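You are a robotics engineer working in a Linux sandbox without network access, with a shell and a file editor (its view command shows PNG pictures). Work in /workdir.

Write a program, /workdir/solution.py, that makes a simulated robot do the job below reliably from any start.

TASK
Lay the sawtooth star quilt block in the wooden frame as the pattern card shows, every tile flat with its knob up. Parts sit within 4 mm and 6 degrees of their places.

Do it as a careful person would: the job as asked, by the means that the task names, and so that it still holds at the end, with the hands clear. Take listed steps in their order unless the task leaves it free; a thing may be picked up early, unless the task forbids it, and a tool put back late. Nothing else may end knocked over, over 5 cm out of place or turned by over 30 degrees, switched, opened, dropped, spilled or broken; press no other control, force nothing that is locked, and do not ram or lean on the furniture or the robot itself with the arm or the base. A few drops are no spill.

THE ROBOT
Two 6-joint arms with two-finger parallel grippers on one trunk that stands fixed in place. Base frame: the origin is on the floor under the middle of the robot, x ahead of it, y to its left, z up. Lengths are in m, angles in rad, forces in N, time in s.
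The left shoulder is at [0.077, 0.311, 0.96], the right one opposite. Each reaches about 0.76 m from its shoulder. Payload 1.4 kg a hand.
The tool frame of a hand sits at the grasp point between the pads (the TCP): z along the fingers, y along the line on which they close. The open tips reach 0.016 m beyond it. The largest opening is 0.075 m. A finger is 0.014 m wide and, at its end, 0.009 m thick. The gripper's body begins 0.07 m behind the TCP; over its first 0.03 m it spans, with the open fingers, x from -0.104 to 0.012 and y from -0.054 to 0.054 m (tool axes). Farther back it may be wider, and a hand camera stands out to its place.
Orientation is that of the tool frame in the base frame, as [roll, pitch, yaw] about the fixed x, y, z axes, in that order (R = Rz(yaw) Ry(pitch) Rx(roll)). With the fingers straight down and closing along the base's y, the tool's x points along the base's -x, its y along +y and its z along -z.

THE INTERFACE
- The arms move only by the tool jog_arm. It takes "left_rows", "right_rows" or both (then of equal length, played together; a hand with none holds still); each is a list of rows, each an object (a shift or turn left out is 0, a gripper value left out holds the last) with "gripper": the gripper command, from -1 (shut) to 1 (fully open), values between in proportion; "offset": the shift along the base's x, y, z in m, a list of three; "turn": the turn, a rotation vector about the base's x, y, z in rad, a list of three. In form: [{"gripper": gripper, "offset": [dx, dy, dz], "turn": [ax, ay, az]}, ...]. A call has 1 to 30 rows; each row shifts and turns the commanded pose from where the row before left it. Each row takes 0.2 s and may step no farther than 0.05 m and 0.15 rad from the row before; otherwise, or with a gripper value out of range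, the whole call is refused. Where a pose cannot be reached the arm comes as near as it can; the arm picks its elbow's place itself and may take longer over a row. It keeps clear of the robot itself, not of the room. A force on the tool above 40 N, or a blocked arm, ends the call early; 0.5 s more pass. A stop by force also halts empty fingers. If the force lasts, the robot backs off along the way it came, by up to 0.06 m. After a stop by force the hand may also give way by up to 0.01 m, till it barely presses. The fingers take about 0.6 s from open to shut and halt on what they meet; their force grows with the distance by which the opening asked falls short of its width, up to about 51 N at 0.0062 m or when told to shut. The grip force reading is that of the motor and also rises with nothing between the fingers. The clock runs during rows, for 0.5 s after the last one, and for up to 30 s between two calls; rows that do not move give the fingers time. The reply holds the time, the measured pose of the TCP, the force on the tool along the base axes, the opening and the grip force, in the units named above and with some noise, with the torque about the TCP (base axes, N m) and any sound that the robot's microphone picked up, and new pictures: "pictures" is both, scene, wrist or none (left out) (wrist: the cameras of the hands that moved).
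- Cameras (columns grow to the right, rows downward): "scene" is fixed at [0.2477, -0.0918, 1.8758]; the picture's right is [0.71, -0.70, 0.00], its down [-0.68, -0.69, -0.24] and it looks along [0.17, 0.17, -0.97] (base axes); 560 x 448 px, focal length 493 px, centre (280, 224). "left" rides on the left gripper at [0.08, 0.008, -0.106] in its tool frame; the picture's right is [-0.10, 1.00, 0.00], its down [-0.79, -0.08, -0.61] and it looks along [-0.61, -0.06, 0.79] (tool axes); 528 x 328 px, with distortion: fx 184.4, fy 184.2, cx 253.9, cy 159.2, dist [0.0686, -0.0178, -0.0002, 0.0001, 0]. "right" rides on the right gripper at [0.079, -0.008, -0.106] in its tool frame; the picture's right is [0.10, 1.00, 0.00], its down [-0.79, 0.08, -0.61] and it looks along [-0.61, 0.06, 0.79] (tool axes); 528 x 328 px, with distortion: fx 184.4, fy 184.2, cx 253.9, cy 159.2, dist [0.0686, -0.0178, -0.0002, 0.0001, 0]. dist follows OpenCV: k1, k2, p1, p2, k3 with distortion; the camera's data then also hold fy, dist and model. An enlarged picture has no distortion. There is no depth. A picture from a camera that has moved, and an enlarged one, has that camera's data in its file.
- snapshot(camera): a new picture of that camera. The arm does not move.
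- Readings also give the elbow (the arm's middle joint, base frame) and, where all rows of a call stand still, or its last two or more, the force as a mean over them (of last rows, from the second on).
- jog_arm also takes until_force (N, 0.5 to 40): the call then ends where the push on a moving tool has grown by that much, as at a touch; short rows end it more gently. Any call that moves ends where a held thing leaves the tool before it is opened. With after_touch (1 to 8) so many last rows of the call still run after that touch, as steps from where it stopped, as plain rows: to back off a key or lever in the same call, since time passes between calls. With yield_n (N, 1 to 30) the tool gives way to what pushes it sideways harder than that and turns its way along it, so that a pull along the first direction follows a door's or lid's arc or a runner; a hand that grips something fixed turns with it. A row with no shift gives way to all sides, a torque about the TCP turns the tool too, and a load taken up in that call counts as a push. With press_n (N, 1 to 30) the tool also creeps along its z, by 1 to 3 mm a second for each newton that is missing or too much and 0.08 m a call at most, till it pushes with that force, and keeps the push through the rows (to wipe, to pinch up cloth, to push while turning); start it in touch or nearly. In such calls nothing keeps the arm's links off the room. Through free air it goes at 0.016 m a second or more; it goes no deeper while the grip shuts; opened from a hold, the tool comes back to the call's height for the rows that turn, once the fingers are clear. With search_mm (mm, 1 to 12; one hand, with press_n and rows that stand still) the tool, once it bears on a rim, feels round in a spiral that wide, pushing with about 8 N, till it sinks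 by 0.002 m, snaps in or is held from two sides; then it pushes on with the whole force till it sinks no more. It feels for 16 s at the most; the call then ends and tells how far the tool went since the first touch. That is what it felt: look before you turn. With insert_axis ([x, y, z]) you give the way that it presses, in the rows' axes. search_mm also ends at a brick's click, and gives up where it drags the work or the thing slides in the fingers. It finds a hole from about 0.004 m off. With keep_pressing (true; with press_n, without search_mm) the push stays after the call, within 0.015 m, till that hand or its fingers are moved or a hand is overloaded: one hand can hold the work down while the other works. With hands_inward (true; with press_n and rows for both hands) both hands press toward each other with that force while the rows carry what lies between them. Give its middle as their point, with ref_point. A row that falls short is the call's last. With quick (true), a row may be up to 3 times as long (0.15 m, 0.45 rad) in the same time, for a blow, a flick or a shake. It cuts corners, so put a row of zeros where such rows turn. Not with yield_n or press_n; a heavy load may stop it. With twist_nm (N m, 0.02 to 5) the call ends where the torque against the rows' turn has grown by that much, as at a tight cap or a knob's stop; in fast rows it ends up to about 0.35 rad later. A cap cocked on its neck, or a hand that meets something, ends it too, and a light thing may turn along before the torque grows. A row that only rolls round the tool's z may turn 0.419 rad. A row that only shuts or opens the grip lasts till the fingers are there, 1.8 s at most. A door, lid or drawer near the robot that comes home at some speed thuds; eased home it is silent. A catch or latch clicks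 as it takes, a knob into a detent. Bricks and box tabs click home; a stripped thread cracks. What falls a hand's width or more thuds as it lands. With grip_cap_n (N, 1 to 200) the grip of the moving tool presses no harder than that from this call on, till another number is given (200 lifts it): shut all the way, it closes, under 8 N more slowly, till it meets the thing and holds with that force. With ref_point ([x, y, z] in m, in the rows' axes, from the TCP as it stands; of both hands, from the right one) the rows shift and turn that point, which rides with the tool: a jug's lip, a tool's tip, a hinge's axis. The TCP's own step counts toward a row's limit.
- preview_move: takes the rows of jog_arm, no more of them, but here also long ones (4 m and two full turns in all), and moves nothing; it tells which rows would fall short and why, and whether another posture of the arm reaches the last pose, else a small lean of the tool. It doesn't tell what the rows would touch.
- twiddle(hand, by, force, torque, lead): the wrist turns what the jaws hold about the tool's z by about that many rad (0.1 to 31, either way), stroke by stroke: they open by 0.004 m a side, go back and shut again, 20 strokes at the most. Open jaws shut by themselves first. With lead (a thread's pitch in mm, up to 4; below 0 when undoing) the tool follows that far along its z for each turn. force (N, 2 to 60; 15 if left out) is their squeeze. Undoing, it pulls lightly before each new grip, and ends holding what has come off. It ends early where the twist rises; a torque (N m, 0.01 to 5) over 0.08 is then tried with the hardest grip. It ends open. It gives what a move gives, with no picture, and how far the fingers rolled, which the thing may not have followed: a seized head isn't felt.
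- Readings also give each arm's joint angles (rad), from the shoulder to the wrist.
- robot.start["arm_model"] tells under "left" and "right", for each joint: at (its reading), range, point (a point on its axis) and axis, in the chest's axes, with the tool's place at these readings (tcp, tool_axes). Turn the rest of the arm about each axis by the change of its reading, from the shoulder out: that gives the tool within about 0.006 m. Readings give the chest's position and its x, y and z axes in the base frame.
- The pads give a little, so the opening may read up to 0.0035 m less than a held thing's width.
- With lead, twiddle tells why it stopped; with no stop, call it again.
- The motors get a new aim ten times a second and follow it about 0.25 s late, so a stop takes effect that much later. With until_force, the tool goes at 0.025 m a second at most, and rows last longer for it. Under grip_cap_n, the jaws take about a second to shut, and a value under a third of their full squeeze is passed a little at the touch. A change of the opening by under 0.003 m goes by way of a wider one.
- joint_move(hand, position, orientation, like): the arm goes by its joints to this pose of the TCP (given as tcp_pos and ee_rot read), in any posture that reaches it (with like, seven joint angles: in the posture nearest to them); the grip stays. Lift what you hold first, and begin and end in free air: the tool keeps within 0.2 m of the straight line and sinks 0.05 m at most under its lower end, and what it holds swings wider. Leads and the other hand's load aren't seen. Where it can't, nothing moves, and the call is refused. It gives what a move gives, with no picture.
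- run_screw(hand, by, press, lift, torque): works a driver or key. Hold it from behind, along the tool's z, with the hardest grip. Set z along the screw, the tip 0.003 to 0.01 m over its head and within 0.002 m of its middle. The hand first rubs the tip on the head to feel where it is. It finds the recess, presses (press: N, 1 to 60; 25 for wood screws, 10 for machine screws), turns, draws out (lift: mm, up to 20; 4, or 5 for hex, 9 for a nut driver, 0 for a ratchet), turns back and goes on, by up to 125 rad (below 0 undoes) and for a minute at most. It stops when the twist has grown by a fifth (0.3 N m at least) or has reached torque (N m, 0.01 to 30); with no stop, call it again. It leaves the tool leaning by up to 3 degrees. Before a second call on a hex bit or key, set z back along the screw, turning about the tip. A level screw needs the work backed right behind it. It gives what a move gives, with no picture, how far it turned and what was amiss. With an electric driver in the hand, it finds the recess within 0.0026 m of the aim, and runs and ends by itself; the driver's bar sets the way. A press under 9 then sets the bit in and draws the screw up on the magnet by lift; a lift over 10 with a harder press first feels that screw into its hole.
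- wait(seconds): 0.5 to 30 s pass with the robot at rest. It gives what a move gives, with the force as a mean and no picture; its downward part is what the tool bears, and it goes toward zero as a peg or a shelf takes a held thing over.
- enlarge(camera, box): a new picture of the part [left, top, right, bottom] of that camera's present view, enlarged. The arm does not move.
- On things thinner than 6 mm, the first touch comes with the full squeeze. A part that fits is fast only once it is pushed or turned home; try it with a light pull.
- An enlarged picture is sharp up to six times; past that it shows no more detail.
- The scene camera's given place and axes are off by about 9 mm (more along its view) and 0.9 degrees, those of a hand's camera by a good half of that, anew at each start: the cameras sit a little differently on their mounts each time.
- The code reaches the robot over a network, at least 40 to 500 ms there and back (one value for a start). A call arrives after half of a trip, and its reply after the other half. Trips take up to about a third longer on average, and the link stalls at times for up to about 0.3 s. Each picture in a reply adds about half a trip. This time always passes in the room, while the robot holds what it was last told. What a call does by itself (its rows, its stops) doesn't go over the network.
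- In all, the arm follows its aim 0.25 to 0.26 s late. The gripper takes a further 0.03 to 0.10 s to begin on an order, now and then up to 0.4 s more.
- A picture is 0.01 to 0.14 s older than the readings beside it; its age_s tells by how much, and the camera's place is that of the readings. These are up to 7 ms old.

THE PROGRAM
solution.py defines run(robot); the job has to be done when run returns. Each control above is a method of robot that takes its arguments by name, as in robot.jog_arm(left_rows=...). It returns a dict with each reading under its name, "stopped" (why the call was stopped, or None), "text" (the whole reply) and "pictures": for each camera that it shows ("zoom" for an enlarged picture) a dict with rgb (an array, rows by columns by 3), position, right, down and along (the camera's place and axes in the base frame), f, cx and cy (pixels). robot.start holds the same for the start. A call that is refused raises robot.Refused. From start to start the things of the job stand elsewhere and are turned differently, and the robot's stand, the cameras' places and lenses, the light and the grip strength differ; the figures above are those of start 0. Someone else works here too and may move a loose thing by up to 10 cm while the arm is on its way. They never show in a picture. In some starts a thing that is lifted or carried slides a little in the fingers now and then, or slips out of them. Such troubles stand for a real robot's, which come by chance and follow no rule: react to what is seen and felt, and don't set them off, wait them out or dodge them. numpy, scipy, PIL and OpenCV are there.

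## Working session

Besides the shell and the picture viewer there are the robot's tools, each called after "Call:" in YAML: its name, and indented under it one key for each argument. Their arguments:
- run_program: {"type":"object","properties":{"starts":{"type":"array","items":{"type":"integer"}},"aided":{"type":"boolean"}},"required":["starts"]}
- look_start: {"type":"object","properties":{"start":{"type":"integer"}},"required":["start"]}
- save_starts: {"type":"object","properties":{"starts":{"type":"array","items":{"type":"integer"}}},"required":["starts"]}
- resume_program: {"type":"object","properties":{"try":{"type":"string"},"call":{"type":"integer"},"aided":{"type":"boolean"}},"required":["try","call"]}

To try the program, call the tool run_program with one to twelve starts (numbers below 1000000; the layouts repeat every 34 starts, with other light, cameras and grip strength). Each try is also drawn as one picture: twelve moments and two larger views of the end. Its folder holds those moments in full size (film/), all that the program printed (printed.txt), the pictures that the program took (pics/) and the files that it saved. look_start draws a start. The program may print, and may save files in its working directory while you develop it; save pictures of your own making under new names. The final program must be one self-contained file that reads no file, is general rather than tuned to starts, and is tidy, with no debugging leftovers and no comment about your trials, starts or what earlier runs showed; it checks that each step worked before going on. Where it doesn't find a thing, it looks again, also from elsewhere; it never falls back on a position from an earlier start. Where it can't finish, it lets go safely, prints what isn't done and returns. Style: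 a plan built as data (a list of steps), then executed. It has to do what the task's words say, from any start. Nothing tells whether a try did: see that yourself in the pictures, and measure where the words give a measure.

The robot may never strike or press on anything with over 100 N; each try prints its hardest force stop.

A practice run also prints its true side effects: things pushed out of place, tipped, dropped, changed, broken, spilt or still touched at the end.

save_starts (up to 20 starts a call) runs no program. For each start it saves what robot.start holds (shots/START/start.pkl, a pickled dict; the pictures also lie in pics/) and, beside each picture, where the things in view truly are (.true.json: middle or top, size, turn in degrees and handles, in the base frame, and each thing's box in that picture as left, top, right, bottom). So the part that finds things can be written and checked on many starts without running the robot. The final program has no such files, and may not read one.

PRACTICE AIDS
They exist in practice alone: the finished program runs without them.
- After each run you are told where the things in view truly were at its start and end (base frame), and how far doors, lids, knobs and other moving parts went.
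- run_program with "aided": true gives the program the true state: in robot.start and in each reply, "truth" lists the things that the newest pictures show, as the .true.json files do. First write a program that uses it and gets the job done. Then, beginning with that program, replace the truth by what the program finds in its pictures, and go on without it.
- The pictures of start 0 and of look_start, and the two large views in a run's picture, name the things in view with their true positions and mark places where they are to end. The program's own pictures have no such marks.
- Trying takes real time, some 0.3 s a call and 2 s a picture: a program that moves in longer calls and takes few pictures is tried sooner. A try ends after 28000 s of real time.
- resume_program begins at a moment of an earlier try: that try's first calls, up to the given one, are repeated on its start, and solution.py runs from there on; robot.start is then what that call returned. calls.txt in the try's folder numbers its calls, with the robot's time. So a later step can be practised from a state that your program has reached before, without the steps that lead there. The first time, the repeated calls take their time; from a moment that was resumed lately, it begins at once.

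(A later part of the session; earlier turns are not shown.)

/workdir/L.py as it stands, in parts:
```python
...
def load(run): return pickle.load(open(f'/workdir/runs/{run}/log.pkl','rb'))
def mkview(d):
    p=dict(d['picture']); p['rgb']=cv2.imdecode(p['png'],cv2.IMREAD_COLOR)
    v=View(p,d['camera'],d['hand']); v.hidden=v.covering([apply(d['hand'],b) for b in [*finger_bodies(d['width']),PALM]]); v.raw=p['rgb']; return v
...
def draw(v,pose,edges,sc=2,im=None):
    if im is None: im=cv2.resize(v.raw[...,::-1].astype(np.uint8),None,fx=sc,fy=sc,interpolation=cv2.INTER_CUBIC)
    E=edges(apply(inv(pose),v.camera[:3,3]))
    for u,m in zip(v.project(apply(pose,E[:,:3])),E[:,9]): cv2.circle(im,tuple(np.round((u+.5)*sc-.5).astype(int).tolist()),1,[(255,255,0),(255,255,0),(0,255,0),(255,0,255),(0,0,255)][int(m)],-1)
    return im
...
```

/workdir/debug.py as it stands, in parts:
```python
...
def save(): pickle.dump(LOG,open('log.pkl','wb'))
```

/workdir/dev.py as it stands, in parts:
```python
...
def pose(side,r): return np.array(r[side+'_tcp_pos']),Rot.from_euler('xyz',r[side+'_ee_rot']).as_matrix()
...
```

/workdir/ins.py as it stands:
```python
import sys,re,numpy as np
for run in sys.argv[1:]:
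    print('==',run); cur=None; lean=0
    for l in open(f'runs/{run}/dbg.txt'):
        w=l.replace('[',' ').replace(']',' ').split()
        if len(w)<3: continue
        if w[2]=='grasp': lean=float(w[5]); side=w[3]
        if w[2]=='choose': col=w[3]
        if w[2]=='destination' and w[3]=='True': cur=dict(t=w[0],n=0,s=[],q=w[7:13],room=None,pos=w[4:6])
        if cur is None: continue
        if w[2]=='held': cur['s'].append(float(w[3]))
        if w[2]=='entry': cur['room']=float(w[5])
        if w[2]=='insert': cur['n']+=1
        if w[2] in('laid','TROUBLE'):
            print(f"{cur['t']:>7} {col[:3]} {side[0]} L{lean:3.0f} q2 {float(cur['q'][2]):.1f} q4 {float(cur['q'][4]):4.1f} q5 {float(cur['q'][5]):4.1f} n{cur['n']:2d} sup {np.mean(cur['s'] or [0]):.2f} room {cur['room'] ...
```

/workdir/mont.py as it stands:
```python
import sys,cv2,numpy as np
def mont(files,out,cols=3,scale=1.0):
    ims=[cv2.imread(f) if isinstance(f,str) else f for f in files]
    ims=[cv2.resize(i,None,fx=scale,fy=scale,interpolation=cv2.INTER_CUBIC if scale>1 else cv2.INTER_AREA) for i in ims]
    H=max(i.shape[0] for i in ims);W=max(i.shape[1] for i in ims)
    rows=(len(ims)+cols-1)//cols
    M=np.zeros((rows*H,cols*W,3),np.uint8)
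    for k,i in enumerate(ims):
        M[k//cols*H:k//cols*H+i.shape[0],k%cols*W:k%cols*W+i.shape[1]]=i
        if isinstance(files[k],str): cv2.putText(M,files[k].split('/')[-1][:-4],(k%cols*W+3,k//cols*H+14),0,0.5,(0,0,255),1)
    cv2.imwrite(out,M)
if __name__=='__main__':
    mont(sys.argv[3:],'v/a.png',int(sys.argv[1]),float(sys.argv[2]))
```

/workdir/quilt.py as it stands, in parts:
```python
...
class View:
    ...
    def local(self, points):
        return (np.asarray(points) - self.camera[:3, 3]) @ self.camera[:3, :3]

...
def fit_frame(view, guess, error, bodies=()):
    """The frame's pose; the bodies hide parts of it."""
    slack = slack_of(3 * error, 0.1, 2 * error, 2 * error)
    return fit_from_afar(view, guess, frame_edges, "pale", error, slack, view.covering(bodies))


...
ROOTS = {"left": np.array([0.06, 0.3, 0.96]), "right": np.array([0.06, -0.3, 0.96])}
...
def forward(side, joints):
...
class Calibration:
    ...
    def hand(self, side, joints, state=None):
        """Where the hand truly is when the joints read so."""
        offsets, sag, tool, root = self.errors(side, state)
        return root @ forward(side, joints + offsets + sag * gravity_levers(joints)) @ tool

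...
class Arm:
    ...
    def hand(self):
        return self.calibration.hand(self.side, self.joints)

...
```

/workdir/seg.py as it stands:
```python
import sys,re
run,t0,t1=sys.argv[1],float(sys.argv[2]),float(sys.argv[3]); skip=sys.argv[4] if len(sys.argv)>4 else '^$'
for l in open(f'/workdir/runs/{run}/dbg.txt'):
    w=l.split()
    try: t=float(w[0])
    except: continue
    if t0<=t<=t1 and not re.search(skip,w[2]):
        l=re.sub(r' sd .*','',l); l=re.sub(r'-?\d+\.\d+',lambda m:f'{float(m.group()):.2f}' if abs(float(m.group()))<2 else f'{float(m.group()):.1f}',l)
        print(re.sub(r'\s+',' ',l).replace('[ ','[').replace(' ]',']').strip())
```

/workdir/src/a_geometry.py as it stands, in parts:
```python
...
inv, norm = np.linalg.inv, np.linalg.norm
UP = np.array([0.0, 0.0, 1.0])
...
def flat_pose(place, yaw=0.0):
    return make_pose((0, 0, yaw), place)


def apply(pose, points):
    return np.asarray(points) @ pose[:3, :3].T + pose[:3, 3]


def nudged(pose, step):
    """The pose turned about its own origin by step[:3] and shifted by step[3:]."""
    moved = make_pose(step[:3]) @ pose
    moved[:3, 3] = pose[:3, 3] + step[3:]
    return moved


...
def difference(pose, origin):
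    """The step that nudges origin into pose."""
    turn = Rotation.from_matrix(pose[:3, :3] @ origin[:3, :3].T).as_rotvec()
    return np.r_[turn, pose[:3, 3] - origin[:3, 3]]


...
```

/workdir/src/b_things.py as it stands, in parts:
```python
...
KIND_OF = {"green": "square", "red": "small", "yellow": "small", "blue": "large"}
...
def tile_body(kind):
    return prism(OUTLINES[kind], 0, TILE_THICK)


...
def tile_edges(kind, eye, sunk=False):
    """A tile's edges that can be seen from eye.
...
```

View /workdir/v/a.png

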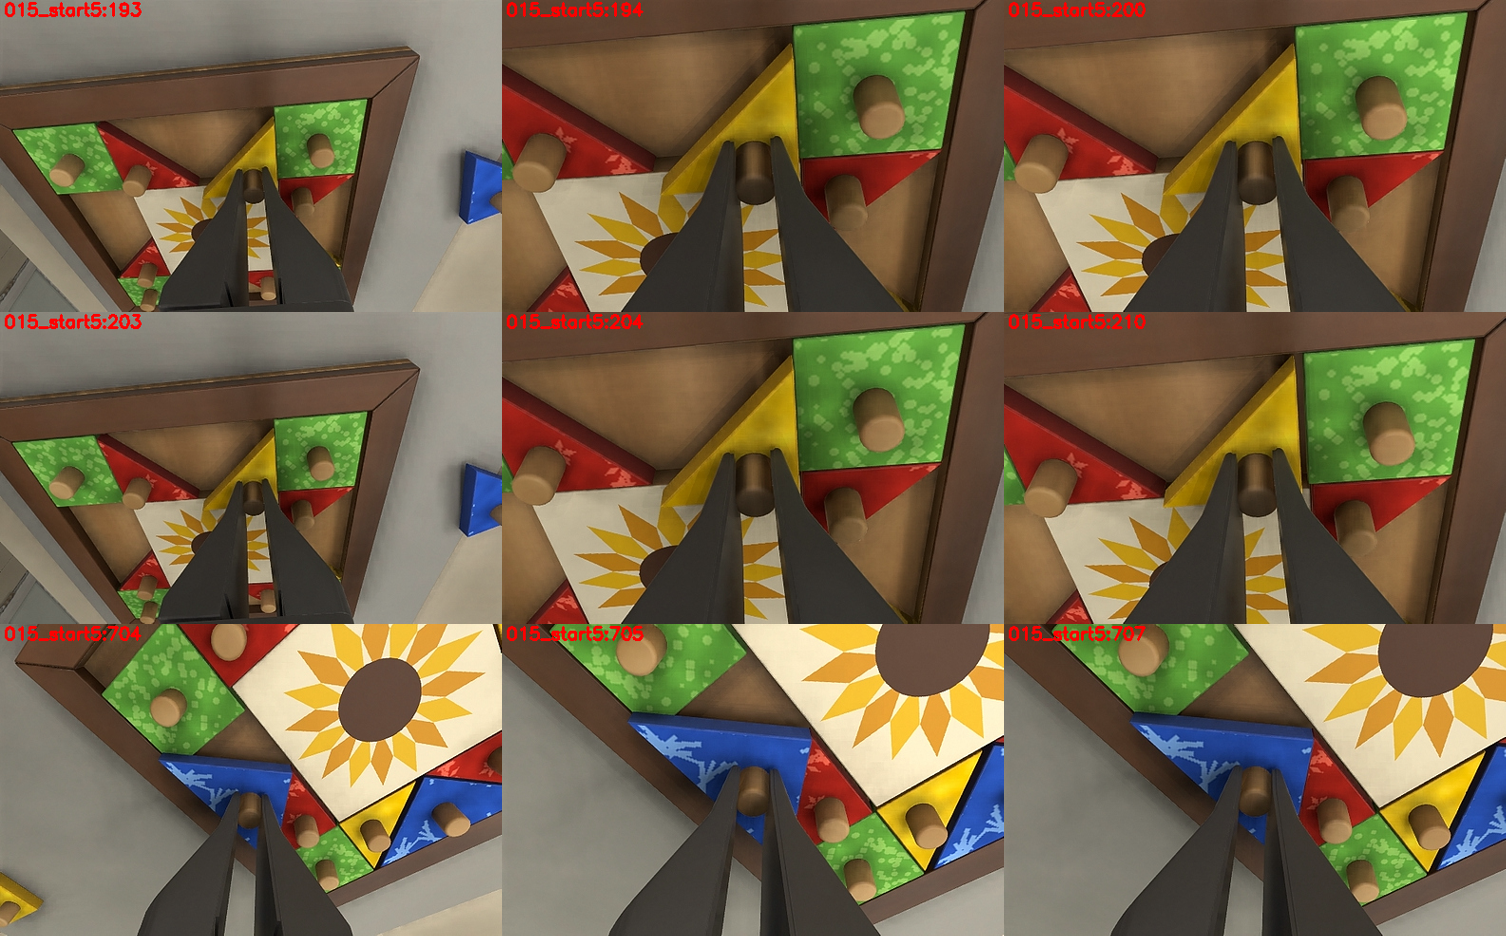

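```bash
cd /workdir && cat > t35.py <<'E'
from L import *
import sys
np.set_printoptions(precision=0,suppress=True,linewidth=200,formatter={'float':lambda x:f'{x:5.1f}'})
log=load(sys.argv[1]); a,b=int(sys.argv[2]),int(sys.argv[3]); V=log['views']
qs=np.array([p['start'] for p in log['pulses']])
i=norm(qs-V[a]['q'],axis=1).argmin(); j=norm(qs-V[b]['q'],axis=1).argmin()
for p in log['pulses'][i:j+1]:
    v=[k for k in range(a,b+1) if norm(V[k]['q']-p['start'])<1e-6]
    print(v[:1],'step',1000*p['step'],'swing',1000*p['swing'],'got',1000*p['got'])
E
python3 t35.py 015_start5 189 213
```

```text
[189] step [  0.0  19.9   0.0   0.0   0.0   0.0] swing [  0.0  51.5   0.0   0.0   0.0   0.0] got [ -0.4   3.9  -8.9   2.6  -2.0  -0.5]
[191] step [  0.0   2.6   0.0   6.4   5.5   0.0] swing [  0.0  39.7   0.0  27.7  39.6   0.0] got [ -1.1   4.6  -2.8   0.5   2.0  -1.0]
[] step [  0.0   0.0   0.0   8.1   6.3   0.0] swing [  0.0   0.0   0.0  35.9  46.0   0.0] got [ -0.2  -1.0   1.8   2.7   8.2   1.8]
[] step [  0.0   0.0   0.0   3.6   0.0  -4.4] swing [  0.0   0.0   0.0  28.7   0.0 -34.7] got [  1.2  -2.5   4.3  -0.5   1.4  -3.8]
[] step [  0.0   0.0   0.0   0.0  -5.3   0.0] swing [  0.0   0.0   0.0   0.0 -43.5   0.0] got [ -0.4   1.6  -4.3   3.0  -5.0  -1.3]
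[193] step [  0.0  17.6   0.0   0.0   0.0   0.0] swing [  0.0  52.5   0.0   0.0   0.0   0.0] got [  1.8   0.5   2.4  -1.5  -0.1   0.8]
[195] step [  0.0  17.1   0.0   0.0   0.0   0.0] swing [  0.0  56.0   0.0   0.0   0.0   0.0] got [ -0.5  -0.2  -0.0  -0.5   0.8  -0.6]
[197] step [  0.0  16.7   0.0   0.0   0.0   0.0] swing [  0.0  59.7   0.0   0.0   0.0   0.0] got [  1.0  -0.3   1.1  -0.7  -0.0   1.0]
[199] step [  0.0  17.1   0.0   0.0   0.0   0.0] swing [  0.0  64.1   0.0   0.0   0.0   0.0] got [  0.0   0.0   0.0   0.0   0.0   0.0]
[199] step [  0.0  16.2   0.0   0.0   0.0   0.0] swing [  0.0  67.2   0.0   0.0   0.0   0.0] got [ -1.3   0.7  -0.6  -0.2   0.0  -1.3]
[203] step [  0.0  16.2   0.0   0.0   0.0   0.0] swing [  0.0  71.2   0.0   0.0   0.0   0.0] got [ -0.2  -0.3  -1.3   0.1  -1.3   0.8]
[205] step [  0.0  14.9   0.0   0.0   0.0   0.0] swing [  0.0  74.1   0.0   0.0   0.0   0.0] got [ -0.4   2.5  -6.4   3.9   0.0  -0.4]
[207] step [  0.0   0.0   0.0   7.6   0.0   3.2] swing [  0.0   0.0   0.0  42.7   0.0  29.8] got [ -0.6  -2.2  -0.7  11.6   0.7   3.6]
[] step [  0.0   4.5   0.0  -3.2   0.0   1.8] swing [  0.0  67.1   0.0 -48.8   0.0  26.6] got [ -1.5  23.7  -3.3  -2.0   0.1  -0.2]
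[] step [  0.0 -16.7   0.0   0.0   4.9  -5.4] swing [  0.0 -53.9   0.0   0.0  39.4 -37.4] got [ -0.4  -4.5   0.6   0.4   3.8  -6.5]
[] step [  0.0 -12.7   0.0   0.0   0.0   7.5] swing [  0.0 -54.3   0.0   0.0   0.0  39.9] got [  2.7 -17.8  15.1  -5.4   2.0   7.5]
[209] step [  0.0  -6.1   0.0 -10.1  -4.4   2.8] swing [  0.0 -46.0   0.0 -67.5 -41.5  30.5] got [ -1.2  -8.8  -0.3 -15.9  -3.3   1.2]
[] step [  0.0   2.9   0.0   6.5   0.0   5.9] swing [  0.0  61.6   0.0  36.1   0.0  38.3] got [  1.1   6.1  -2.0   4.6   0.7   5.3]
[] step [  0.0   0.0   0.0   2.5   0.0  -8.1] swing [  0.0   0.0   0.0  28.3   0.0 -41.6] got [  1.4   1.0  -2.0   3.6  -0.1  -5.5]
[] step [  0.0   0.0   0.0   0.0  -4.4  -1.8] swing [  0.0   0.0   0.0   0.0 -43.2 -31.6] got [ -0.6   0.1  -1.0   0.5  -4.2  -2.5]
[211] step [  0.0  18.1   0.0   0.0   0.0   0.0] swing [  0.0  74.0   0.0   0.0   0.0   0.0] got [  0.9   2.3  -3.5   1.7  -2.2   0.9]
[213] step [  0.0  15.9   0.0   0.0   0.0   0.0] swing [  0.0  76.0   0.0   0.0   0.0   0.0] got [  0.8   4.4  -8.6   7.1  -0.2   0.9]
```

```bash
cd /workdir && cat > t36.py <<'E'
# overlay of held fit: RUN colour idx...   (grip taken from the next view's record)
from L import *
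import sys
log=load(sys.argv[1]); V=log['views']; col=sys.argv[2]; ims=[]
for i in map(int,sys.argv[3:]):
    v=mkview(V[i]); g=V[i+1]['grip']; pose=v.hand@g
    print(i,'grip knob',1000*apply(g,UP*0.02),'cam dist',1000*norm(v.local(pose[:3,3])))
    im=draw(v,pose,lambda e:tile_edges(KIND_OF[col],e))
    F=fit_frame(mkview(V[i-1]),V[i]['frame'],0.005,[apply(pose,tile_body(KIND_OF[col]))]).pose
    ims.append(draw(v,F,frame_edges,im=im)[:,100:850])
mont(ims,'v/a.png',2,1)
E
python3 t36.py 015_start5 yellow 194 210; python3 seg.py 015_start5 560 604 'frame|spot' | cut -c1-130
```

```text
194 grip knob [-0.31  0.03  4.58] cam dist 162.64993454733104
210 grip knob [-1.28 -0.47  5.56] cam dist 163.9483730900405
560.0 v175 held 0.66 114 [7.1 11.0 -10.5 0.86 0.05 -1.31] 0.01
560.0 v175 insert h 2.5 3.0 off [8.5 -1.72 -6.4 1.86 0.58 0.] room -0.60
564.1 v177 held 0.63 114 [-3.7 -1.10 5.1 -0.17 0.01 0.28] 0.01
564.1 v177 insert h 3.0 3.6 off [1.99 5.8 7.9 -0.68 0.35 0.] room 0.96
568.6 v179 held 0.73 68 [-19.7 -15.2 -3.0 1.58 -0.15 -2.1] 0.01
568.6 v179 insert h -3.4 -2.7 off [-14.9 9.5 -3.2 2.9 1.57 2.0] room -1.52
572.7 v179 release [12.2 -10.2 3.0 -1.60 -0.19 1.76]
575.9 v181 judge yellow 0.90 94 [6.3 -3.4 3.1 0.09 -0.04 0.74]
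575.9 v181 laid 0.91 [2.1 0.67 0.05]
575.9 v181 choose yellow [32.2 58.3] [0.31 0.89] [283.5 239.8 760.1]
587.0 v182 tile yellow 0.88 130 [-32.9 -22.2 -6.2 2.3 -2.7 -13.0]
587.0 v182 grasp left 0.19 6.0 [-0.32 0.27 2.4 0.37 -0.06 0.63]
589.1 v183 tile yellow 0.91 103 [13.5 -1.31 9.9 0.77 2.2 0.65]
589.1 v183 pick error 1.99 [0.31 2.9 -2.8]
594.1 v183 pick left [0.76 0.61 1.15]
597.1 v184 held 0.76 96 [-7.2 -24.1 7.7 -1.31 -0.20 -0.59] 0.01
597.1 v184 grip [4.4 -34.2 -1.45 1.33 -0.32 -1.69]
597.1 v184 destination True [400.0 -36.2 754.6] [-0.81 1.09 0.96 1.07 -0.04 0.72]
601.1 v186 held 0.71 96 [-3.2 -4.6 0.45 0.24 0.12 -0.40] 0.01
601.1 v186 neighbour 0.87 99 [1.22 -1.84 -3.9 -1.97 -0.18 0.04]
601.1 v186 neighbour 0.66 68 [0.06 0.10 -9.4 0.16 0.26 -0.01]
601.1 v186 entry [-1.87 0.38] 1.13
601.1 v186 insert h 26.0 26.4 off [-33.6 -34.9 -0.88 1.62 -4.8 0.] room -3.3
603.9 v188 held 0.81 95 [-16.1 -0.22 1.15 0.28 0.11 -0.56] 0.01
603.9 v188 insert h 10.0 11.1 off [-11.8 7.1 -3.8 0.51 -2.6 0.] room -1.11
```

View /workdir/v/a.png

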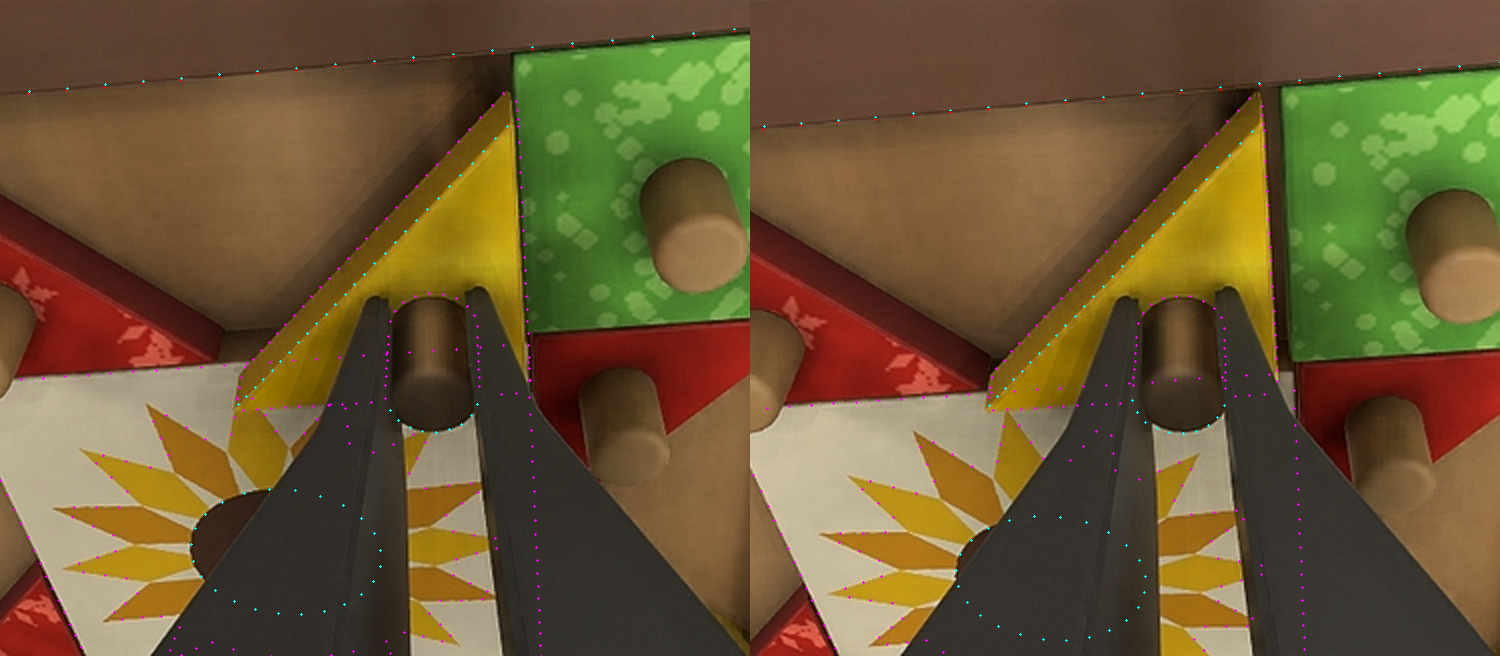

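```bash
cd /workdir && cat > t37.py <<'E'
from L import *
import sys,re
for run in sys.argv[1:]:
    log=load(run); V=log['views']; P=log['pulses']; qs=np.array([p['start'] for p in P])
    rows=[]; prev=None; out={}
    for l in open(f'runs/{run}/dbg.txt'):
        w=l.replace('[',' ').replace(']',' ').split()
        if len(w)<3: continue
        if w[2]=='grasp': lean=float(w[5])
        if w[2]=='choose': col=w[3]; pos=w[4:6]
        if w[2]=='destination': prev=None; key=(w[0],col,lean,tuple(round(float(p)) for p in pos))
        if w[2]=='insert':
            v=int(w[1][1:]); h=(float(w[4]),float(w[5]))
            if prev:
                d=norm(qs-V[prev[0]]['q'],axis=1); p=P[d.argmin()]
                if d.min()<0.004 and np.count_nonzero(p['step'])==1 and p['step'][1]>0.008 and h[1]>-1.5: out.setdefault(key,[]).append('%.1f..%.1f'%h)
            prev=(v,h)
    for k,v in out.items(): print(run[-2:],*k,' '.join(v[:7]))
E
python3 t37.py 015_start5 015_start7 015_start22 015_start3 | cut -c1-150 | head -70
```

```text
t5 315.2 red 0.0 (58, 32) -0.6..1.3
t5 597.1 yellow 6.0 (32, 58) 3.5..4.3 3.0..3.7 2.8..3.6 2.8..3.9 2.1..3.6 2.6..3.1 1.7..2.6
t5 666.1 yellow 6.0 (32, 58) 2.5..2.8 2.8..3.5 2.0..2.9 2.2..2.8 2.8..3.6 3.1..3.9 3.4..3.7
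t5 918.6 yellow 12.0 (32, 58) 1.8..3.3
t5 966.5 yellow 0.0 (-58, 32) -4.8..-0.8
t5 1044.3 yellow 18.0 (-32, -58) 1.1..1.4
t5 1155.8 yellow 18.0 (-32, -58) 1.5..1.6 1.4..1.5 1.4..1.7 1.4..1.8 1.2..1.6 1.2..1.6 1.1..1.8
t5 1276.3 yellow 0.0 (-32, -58) 1.2..2.1 1.9..2.6 1.4..2.4 1.3..2.4 1.3..2.4 1.3..2.4 1.4..2.7
t5 1332.4 yellow 0.0 (-32, -58) 1.5..3.1 1.3..3.2 1.3..3.9 1.6..2.2 1.5..2.7 1.4..2.8 1.4..3.2
t5 1418.4 yellow 0.0 (-32, -58) 2.4..3.3 2.4..3.7 1.7..4.2 1.4..4.1 2.6..3.4 2.7..3.3
t5 1902.6 blue 6.0 (-71, 0) -2.7..-0.6
t5 1984.5 blue 0.0 (0, -71) -2.4..0.4 -3.0..0.4 -3.7..0.1 -4.3..0.7 3.2..4.8 -4.7..0.9
t5 2056.2 blue 0.0 (0, -71) -2.0..0.2 -2.4..0.3 -2.4..0.3 -2.7..0.5 -2.7..0.1 -2.9..0.2 -4.1..0.5
t5 2129.0 blue 0.0 (0, -71) -1.8..0.1 -2.2..0.4 -2.8..0.3 -2.9..0.1 -0.2..1.1 -1.5..0.5 -1.8..0.2
t5 2221.5 blue 10.0 (0, -71) 0.8..1.4 -0.4..0.4 1.5..2.1 -0.6..0.5 -0.7..0.5 -0.6..1.1 -0.6..2.2
t5 2350.8 yellow 0.0 (-32, -58) 2.2..3.9 1.9..2.9 1.3..1.9 1.5..2.2
t5 2429.6 yellow 0.0 (-32, -58) 1.7..2.7 1.7..2.5
t5 2504.9 yellow 0.0 (-32, -58) 1.2..2.7 1.9..4.0 1.6..3.7
t5 2605.5 yellow 18.0 (-32, -58) 1.6..2.5 -1.4..-0.8
t7 186.4 green 0.0 (-68, 68) 3.9..4.6
t7 289.7 green 0.0 (-68, -68) -2.6..-0.9
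t7 420.7 red 30.0 (58, 32) -2.4..-0.8 -1.4..0.2 -2.7..-1.4
t7 586.8 red 30.0 (58, 32) -0.1..1.5 -1.2..1.0 -0.0..0.1
t7 717.3 red 30.0 (58, 32) -0.6..0.3 -1.6..-0.6
t7 1015.7 yellow 0.0 (58, -32) -0.1..0.8
t7 1080.8 yellow 20.0 (32, 58) 0.9..2.4 -1.3..0.1
t7 1202.5 yellow 0.0 (-58, 32) -2.9..-0.6 1.6..2.8 1.6..2.9 1.6..2.9 1.6..2.8 1.5..2.8 1.5..2.7
t7 1337.6 yellow 0.0 (-32, -58) 2.6..3.2 3.3..4.0 6.1..6.1
22 322.6 red 40.0 (58, 32) -1.9..-1.1
22 485.0 red 18.0 (58, 32) -5.4..-0.7 -6.6..-0.6 -0.9..-0.6
22 580.8 red 18.0 (58, 32) -4.6..-1.1 -1.4..1.1
22 840.9 red 40.0 (32, -58) -0.6..-0.2
22 1085.0 yellow 10.0 (-58, 32) -3.1..-1.4
t3 485.9 red 0.0 (-58, -32) 2.9..3.7 3.0..3.7 2.2..3.0 1.8..2.2 24.2..24.9
t3 684.2 red 0.0 (32, -58) -0.1..0.6 -2.0..0.9 11.1..12.2
t3 2381.5 red 0.0 (-32, 58) -0.1..0.4 -0.1..0.5 -0.2..0.4 -0.2..0.3 -0.3..0.2 -0.2..0.2 -0.3..0.1
t3 2433.7 red 0.0 (-32, 58) -0.5..1.0 -0.7..1.0 -0.7..0.9 -0.7..0.9 -0.7..0.9 -0.7..0.9 -0.8..0.9
t3 2539.0 yellow 30.0 (-32, -58) 0.3..1.7 0.1..1.8 0.1..1.7 0.2..2.1 1.2..1.8 1.1..1.7
t3 2630.5 yellow 30.0 (-32, -58) 0.5..3.4
t3 2755.2 yellow 6.0 (-32, -58) 2.7..4.7 2.4..5.1 2.2..5.4 2.6..5.0 2.3..5.3 2.6..4.8 2.6..5.0
t3 2823.9 yellow 6.0 (-32, -58) 2.7..4.5 2.6..4.5 2.5..4.4 2.5..4.5 2.6..4.5 2.5..4.3 2.6..4.5
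t3 2921.4 yellow 6.0 (-32, -58) 0.4..1.0 -0.1..1.4 -1.6..0.5 -1.4..0.9 -1.6..0.7 -1.5..0.4 -1.5..0.5
t3 2999.6 yellow 6.0 (-32, -58) -1.0..0.6 -1.1..0.5 -0.8..1.0 0.4..1.0 0.2..1.4 0.3..1.5 0.8..2.1
t3 3497.8 blue 6.0 (0, -71) 1.4..3.2 1.4..3.2 1.3..3.2 1.3..3.1
t3 3592.2 blue 6.0 (0, -71) 1.1..3.0 1.4..3.1 1.3..2.9 1.4..2.8 1.3..2.7 1.3..2.7 1.2..2.7
t3 3693.5 blue 18.0 (0, -71) 0.7..1.7 0.2..1.2 0.2..1.2 -0.1..1.0 0.0..1.2 -0.2..1.0 -0.1..1.0
t3 3756.0 blue 18.0 (0, -71) 0.2..2.3 0.0..1.8 -0.6..1.4 -0.7..1.4 -0.3..1.6 0.2..2.4 0.3..2.4
t3 3828.6 blue 18.0 (0, -71) 0.9..1.6 0.7..1.5 0.7..1.5 0.6..1.5 0.6..1.6 0.4..1.8 0.7..1.7
```

```bash
cd /workdir
cat > t38.py <<'E'
# kinematic prediction vs frame fits between consecutive insertion views
from L import *
import sys
out=[]
for run in sys.argv[1:]:
    log=load(run); V=log['views']; P=log['pulses']; qs=np.array([p['start'] for p in P]); prev=None; n=0
    for l in open(f'runs/{run}/dbg.txt'):
        w=l.replace('[',' ').replace(']',' ').split()
        if len(w)<3: continue
        if w[2] in('destination','TROUBLE'): prev=None
        if w[2]=='frame': fr=(int(w[1][1:]),np.array(w[5:11],float)/1000)
        if w[2]=='insert':
            d=V[fr[0]]; F=nudged(d['frame'],fr[1]); cur=dict(d=d,F=F,h=float(w[4]),i=fr[0])
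            if prev and prev['h']>1.5 and cur['h']>1.5 and prev['h']<12 and cur['h']<12:
                a,b=prev,cur; s=d['side']; g=d['grip']
                va=inv(a['F'])@a['d']['hand']@g; vb=inv(b['F'])@b['d']['hand']@g
                pb=inv(a['F'])@a['d']['hand']@inv(forward(s,a['d']['q']))@forward(s,b['d']['q'])@g
                J=np.array([difference(forward(s,d['q']+e)@g,forward(s,d['q'])@g) for e in np.eye(6)*1e-5]).T/1e-5
                r=difference(vb,pb); sw=d['q'][0]; Rz=flat_pose((0,0,0),-sw)[:3,:3]
                out.append(np.r_[Rz@r[:3],Rz@r[3:],b['d']['q']-a['d']['q']]*1000)
            prev=cur
    del log,V
out=np.array(out); np.save('kin.npy',out); print(len(out)); print('rms',out[:,:6].std(0),'mad',1.48*np.median(abs(out[:,:6]),0),'95',np.percentile(abs(out[:,:6]),95,0))
X=np.c_[np.clip(out[:,6:],-3,3)/3]
ok=abs(out[:,3:6]).max(1)<3
for k,n in enumerate('rx ry rz radial tang z'.split()):
    c=np.linalg.lstsq(X[ok],out[ok,k],rcond=None)[0]; print(n,c,(out[ok,k]-X[ok]@c).std())
E
python3 t38.py 015_start5 015_start7 015_start22
```

```text
201
rms [1.84 2.34 2.51 0.53 0.91 0.68] mad [1.49 1.4  2.19 0.28 0.74 0.31] 95 [3.71 5.26 4.59 1.33 1.91 1.22]
rx [ 0.77 -0.25  0.32 -0.11 -0.18  0.19] 1.710370874643269
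ry [ 0.14 -0.15  1.09  0.05  0.32  0.28] 2.1054470739826954
rz [-2.9  -0.22 -0.15 -0.12 -0.03 -0.17] 1.6429138477896132
radial [-0.22  0.08 -0.12 -0.01 -0.05 -0.06] 0.4997978688556225
tang [-1.33 -0.06 -0.13 -0.03  0.04  0.04] 0.4553983706688511
z [-0.12 -0.15  0.    0.06 -0.08 -0.1 ] 0.49584994640760566
```

```bash
cd /workdir && cat > t39.py <<'E'
from L import *
import sys
data=[]
for run in sys.argv[1:]:
    log=load(run); V=log['views']; P=log['pulses']; M=log['moves']; qs=np.array([p['start'] for p in P]); qe=np.array([p['start']+p['got'] for p in P]); me=np.array([m['q'] for m in M]); prev=None
    for l in open(f'runs/{run}/dbg.txt'):
        w=l.replace('[',' ').replace(']',' ').split()
        if len(w)<3: continue
        if w[2] in('destination','TROUBLE'): prev=None
        if w[2]=='frame': fr=(int(w[1][1:]),np.array(w[5:11],float)/1000)
        if w[2]=='insert':
            d=V[fr[0]]; F=nudged(d['frame'],fr[1]); cur=dict(d=d,F=F,h=float(w[4]))
            dm=norm(me-d['q'],axis=1); dp=norm(qe-d['q'],axis=1)
            if dm.min()<dp.min():
                m=M[dm.argmin()]; cur['hist']=[m['start'][0],m['q'][0]]; cur['k']=None
            elif prev and 'hist' in prev:
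                j=dp.argmin(); i=norm(qs-prev['d']['q'],axis=1).argmin()
                if 0<=j-i<5:
                    cur['hist']=prev['hist']+[qe[k][0] for k in range(i,j+1)]
                    if 1.5<prev['h']<12 and 1.5<cur['h']<12:
                        a,b=prev,cur; s=d['side']; g=d['grip']
                        pb=inv(a['F'])@a['d']['hand']@inv(forward(s,a['d']['q']))@forward(s,b['d']['q'])@g
                        r=difference(inv(b['F'])@b['d']['hand']@g,pb); Rz=flat_pose((0,0,0),-d['q'][0])[:3,:3]
                        data.append((run+s,(Rz@r[3:])[1]/norm((d['hand'][:3,3]-ROOTS[s])[:2]),r[2],a['hist'],b['hist']))
            prev=cur
    del log,V
def state(h,p):
    s=0
    for d in np.diff(h): s=np.clip(s-d,-p/2,p/2)
    return s
for key in sorted(set(d[0] for d in data)):
    D=[d for d in data if d[0]==key]
    print(key,len(D),[round(1000*float(np.sqrt(np.mean([(d[1]-state(d[4],p)+state(d[3],p))**2 for d in D]))),2) for p in(0,.002,.004,.005,.006,.007,.008,.01,.012)])
E
python3 t39.py 015_start5 015_start7 015_start22 015_start3
```

```text
015_start22left 12 [2.27, 1.34, 0.88, 0.88, 0.86, 0.86, 0.86, 0.86, 0.86]
015_start22right 14 [2.32, 1.37, 0.72, 0.63, 0.61, 0.53, 0.47, 0.46, 0.47]
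015_start3left 59 [2.12, 1.47, 0.94, 0.87, 0.87, 0.9, 0.9, 0.91, 0.94]
015_start3right 60 [1.88, 1.15, 0.62, 0.63, 0.71, 0.78, 0.8, 0.76, 0.79]
015_start5left 42 [1.56, 0.93, 0.72, 0.74, 0.77, 0.77, 0.78, 0.78, 0.78]
015_start5right 72 [2.58, 1.89, 1.51, 1.48, 1.46, 1.49, 1.52, 1.59, 1.68]
015_start7left 26 [2.24, 1.5, 0.82, 0.66, 0.68, 0.69, 0.69, 0.67, 0.67]
015_start7right 11 [1.12, 0.77, 0.96, 0.95, 0.95, 0.95, 0.88, 0.84, 0.84]
```

```bash
cd /workdir && cat runs/015_start11/dbg.txt | cut -c1-260; grep -h -A3 -B6 "red tile is not in the fingers" runs/015_start16/dbg.txt | head -24 | cut -c1-150; grep -h STOP runs/015_start*/dbg.txt | cut -c1-230; grep -h -B3 -A4 "not where it was" runs/015_start{3,7}/dbg.txt | cut -c1-150; python3 - <<'E'
import glob,numpy as np
J=[]
for f in glob.glob('runs/015_*/dbg.txt'):
    for l in open(f):
        w=l.replace('[',' ').replace(']',' ').split()
        if len(w)>3 and w[2]=='judge': J.append([float(x) for x in w[4:12]])
J=np.array(J); np.set_printoptions(precision=2,suppress=True)
for n,x in (('support',J[:,0]),('samples',J[:,1]),('tilt',np.hypot(J[:,2],J[:,3])),('z',J[:,7])): print(n,np.percentile(x,[0,2,10,50,90,95,98,100]))
E
```

```text
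   0.9 v-1 take command left True
   4.2 v-1 take command right True
   5.0 v-1 STOP right right hand out of reach, approached as far as the arm can: row 1 (row 1: joint 4 at its end (1 is at the shoulder); short by 0.003 m and 0.0 rad) [-0.9   0.04  1.56  1.51 -0.01 -0.88]
   7.4 v-1 take command right True
3101.8 v1290 insert h 23.582 24.558 off [ 34.3  -42.22   1.32  13.7    7.35   0.  ] room -5.686
3105.3 v1291 frame 0.980 245 [-1.49 -1.77 -0.25  0.35 -0.27 -0.43] sd [1.78 1.51 1.21 0.07 0.04 0.12]
3105.3 v1292 held 0.499 107 [-1.14  1.03  0.2   0.03  0.02 -0.04] 0.010
3105.3 v1292 insert h 24.156 24.966 off [ 32.9  -45.53  -3.03  13.35   7.67   0.  ] room -5.956
3108.7 v1293 frame 0.984 247 [-0.66  0.3   0.03 -0.22  0.34 -0.32] sd [1.78 1.47 1.18 0.07 0.04 0.12]
3108.7 v1294 held 0.278 112 [ 212.42 -127.42 2343.44    8.43   -1.26  -12.85] 0.010
3108.7 v1294 TROUBLE the red tile is not in the fingers
3112.6 v1295 held 0.508 107 [-1.9   5.8   1.21 -0.04  0.05  0.2 ] 0.010
3112.6 v1295 destination True [ 401.86 -101.65  754.8 ] [ 0.47  0.68  1.72  0.66 -0.05  0.99]
3117.6 v1296 frame 0.976 247 [-2.05 -1.02  2.82 -0.88  0.74 -0.4 ] sd [1.82 1.48 1.2  0.07 0.04 0.12]
--
3117.6 v1297 neighbour 0.630 36 [ 0.72  0.12  9.85  1.96  0.03 -0.04]
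3117.6 v1297 neighbour 0.612 95 [-0.05 -0.39 -0.44 -0.03  0.02  0.  ]
3117.6 v1297 entry [-0.74 -0.24] 1.340
3117.6 v1297 insert h 23.065 23.498 off [ 25.08 -64.8   -1.01  17.89   9.76   0.  ] room -8.083
3122.3 v1298 frame 0.972 251 [-2.33 -2.2  -0.84  0.07  0.1  -0.55] sd [1.73 1.4  1.19 0.07 0.04 0.11]
3122.3 v1299 held 0.333 112 [ 282.64   -5.08 2354.32   15.13   -0.67  -22.15] 0.010
3122.3 v1299 TROUBLE the red tile is not in the fingers
3126.0 v1300 held 0.462 107 [ 8.31 -8.9  -1.11 -0.09 -0.08 -0.  ] 0.010
3126.0 v1300 destination True [ 401.45 -101.16  754.81] [ 0.48  0.68  1.72  0.67 -0.05  0.99]
3130.7 v1301 frame 0.973 261 [-1.   -2.11 -2.78  1.16 -0.85 -0.43] sd [1.73 1.34 1.08 0.07 0.04 0.11]
--
3140.9 v1308 insert h 22.588 24.303 off [ 45.01 -35.3   -3.05  16.31   8.2    0.  ] room -6.478
3144.6 v1309 frame 0.996 242 [ 0.87  0.1  -1.4   0.17 -0.11 -0.19] sd [1.68 1.44 1.13 0.07 0.04 0.11]
   5.0 v-1 STOP right right hand out of reach, approached as far as the arm can: row 1 (row 1: joint 4 at its end (1 is at the shoulder); short by 0.003 m and 0.0 rad) [-0.9   0.04  1.56  1.51 -0.01 -0.88]
4264.0 v1927 STOP right right hand out of reach, approached as far as the arm can: row 11 (row 11: the arm would meet the robot's body; short by 0.001 m and 0.07 rad) [-0.08  0.02  2.51  0.65  0.06  0.2 ]
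 725.3 v212 STOP right stopped in row 16 (right hand): the arm was blocked; the commanded pose is now the measured one [ 0.9   0.65  1.71  0.15 -0.13  0.33]
1252.5 v413 STOP right stopped in row 9 (right hand): the held thing left the tool; the commanded pose is now the measured one [ 0.34  0.48  1.86  0.78  0.03 -0.31]
1503.3 v524 STOP right stopped in row 1 (right hand): the held thing left the tool; the commanded pose is now the measured one [-0.18  0.51  1.99  0.7  -0.07 -0.22]
1871.1 v656 STOP left left hand out of reach, approached as far as the arm can: row 3 (row 3: joint 4 at its end (1 is at the shoulder); short by 0.009 m and 0.07 rad) [-1.14  1.33  0.42  1.52  0.19  0.65]
 649.6 v186 choose red [ 32.18 -58.34] [5.93 0.38] [ 519.79 -162.84  742.97]
 661.7 v187 tile red 0.119 141 [  909.03   911.4  -2716.16   -39.66    11.83    26.84]
 667.5 v189 spot red 0.828 128 [ 461.7  -166.68  746.75] 0.899 -73.750
 667.5 v189 TROUBLE a red tile is not where it was
 667.5 v189 choose red [ 32.18 -58.34] [3.68 0.12] [ 461.7  -166.68  746.75]
 674.0 v190 tile red 0.923 99 [-0.42 15.19  8.89 -3.38  2.63 -0.4 ]
 674.0 v190 grasp right 0.165 0.000 [ 0.42  0.89  1.39  0.87  0.   -0.96]
 676.1 v191 tile red 0.882 109 [ 7.72  0.24 -2.33 -0.17  0.93 -0.05]
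--
1665.2 v445 tile blue 0.000 0 [0. 0. 0. 0. 0. 0.]
1670.0 v447 spot blue 0.842 169 [ 587.56 -391.56  750.73] 0.510 -42.022
1670.0 v447 spot blue 0.218 162 [ 676.14 -512.05  759.89] 38.500 -110.837
1670.0 v447 TROUBLE a blue tile is not where it was
1670.0 v447 choose blue [ -0.   -71.43] [ inf 0.35] [ 587.56 -391.56  750.73]
1677.8 v448 tile blue 0.748 168 [ 2.49  0.35  2.27 -0.96  0.47 -4.56]
1677.8 v448 grasp right 0.345 18.000 [-0.14  1.07  1.01  0.68 -0.   -0.03]
1680.2 v449 tile blue 0.759 160 [ 0.27 -3.03 -2.81 -0.86 -2.7  -0.42]
support [0.   0.   0.37 0.76 0.86 0.88 0.91 0.93]
samples [  0.     0.    68.2   98.   120.8  124.9  127.36 130.  ]
tilt [  0.71   1.05   2.48   7.96  35.95  45.53  58.95 149.75]
z [-3.64 -1.33 -0.57  0.28  1.9   2.96  3.91  4.03]
```

```bash
cd /workdir; ls; wc -l src/*.py; cat build.py
```

```text
L.py
R.py
__pycache__
ana1.py
ana2.py
ana3.py
bodymap.npz
build.py
chk.py
debug.py
dev.py
ff_009_start0.pkl
ff_009_start3.pkl
ff_009_start5.pkl
ff_009_start7.pkl
ff_009_start9.pkl
ffits.pkl
geo1.py
geo2.py
ins.py
kin.npy
kin0.py
mont.py
o1.txt
o2.txt
pics
quilt.py
rim.npy
runs
seg.py
shots
solution.py
src
src_ctx3
src_ctx4
start0
t1.py
t10.py
t11.py
t12.py
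t13.py
t14.py
t15.py
t16.py
t17.py
t18.py
t2.py
t20.py
t21.py
t22.py
t23.py
t24.py
t25.py
t26.py
t27.py
t28.py
t29.py
t3.py
t30.py
t31.py
t32.py
t33.py
t34.py
t35.py
t36.py
t37.py
t38.py
t39.py
t3b.py
t4.py
t5.py
t6.py
t7.py
t8.py
t9.py
tfits.pkl
tips.pkl
truth.py
v
   81 src/a_geometry.py
  188 src/b_things.py
  290 src/c_vision.py
  352 src/d_arm.py
  101 src/e_routes.py
  532 src/f_job.py
    1 src/g_dev.py
 1545 total
import glob
open('/workdir/quilt.py','w').write(''.join(open(f).read() for f in sorted(glob.glob('/workdir/src/[a-z]_*.py'))).rstrip('\n')+'\n')
```

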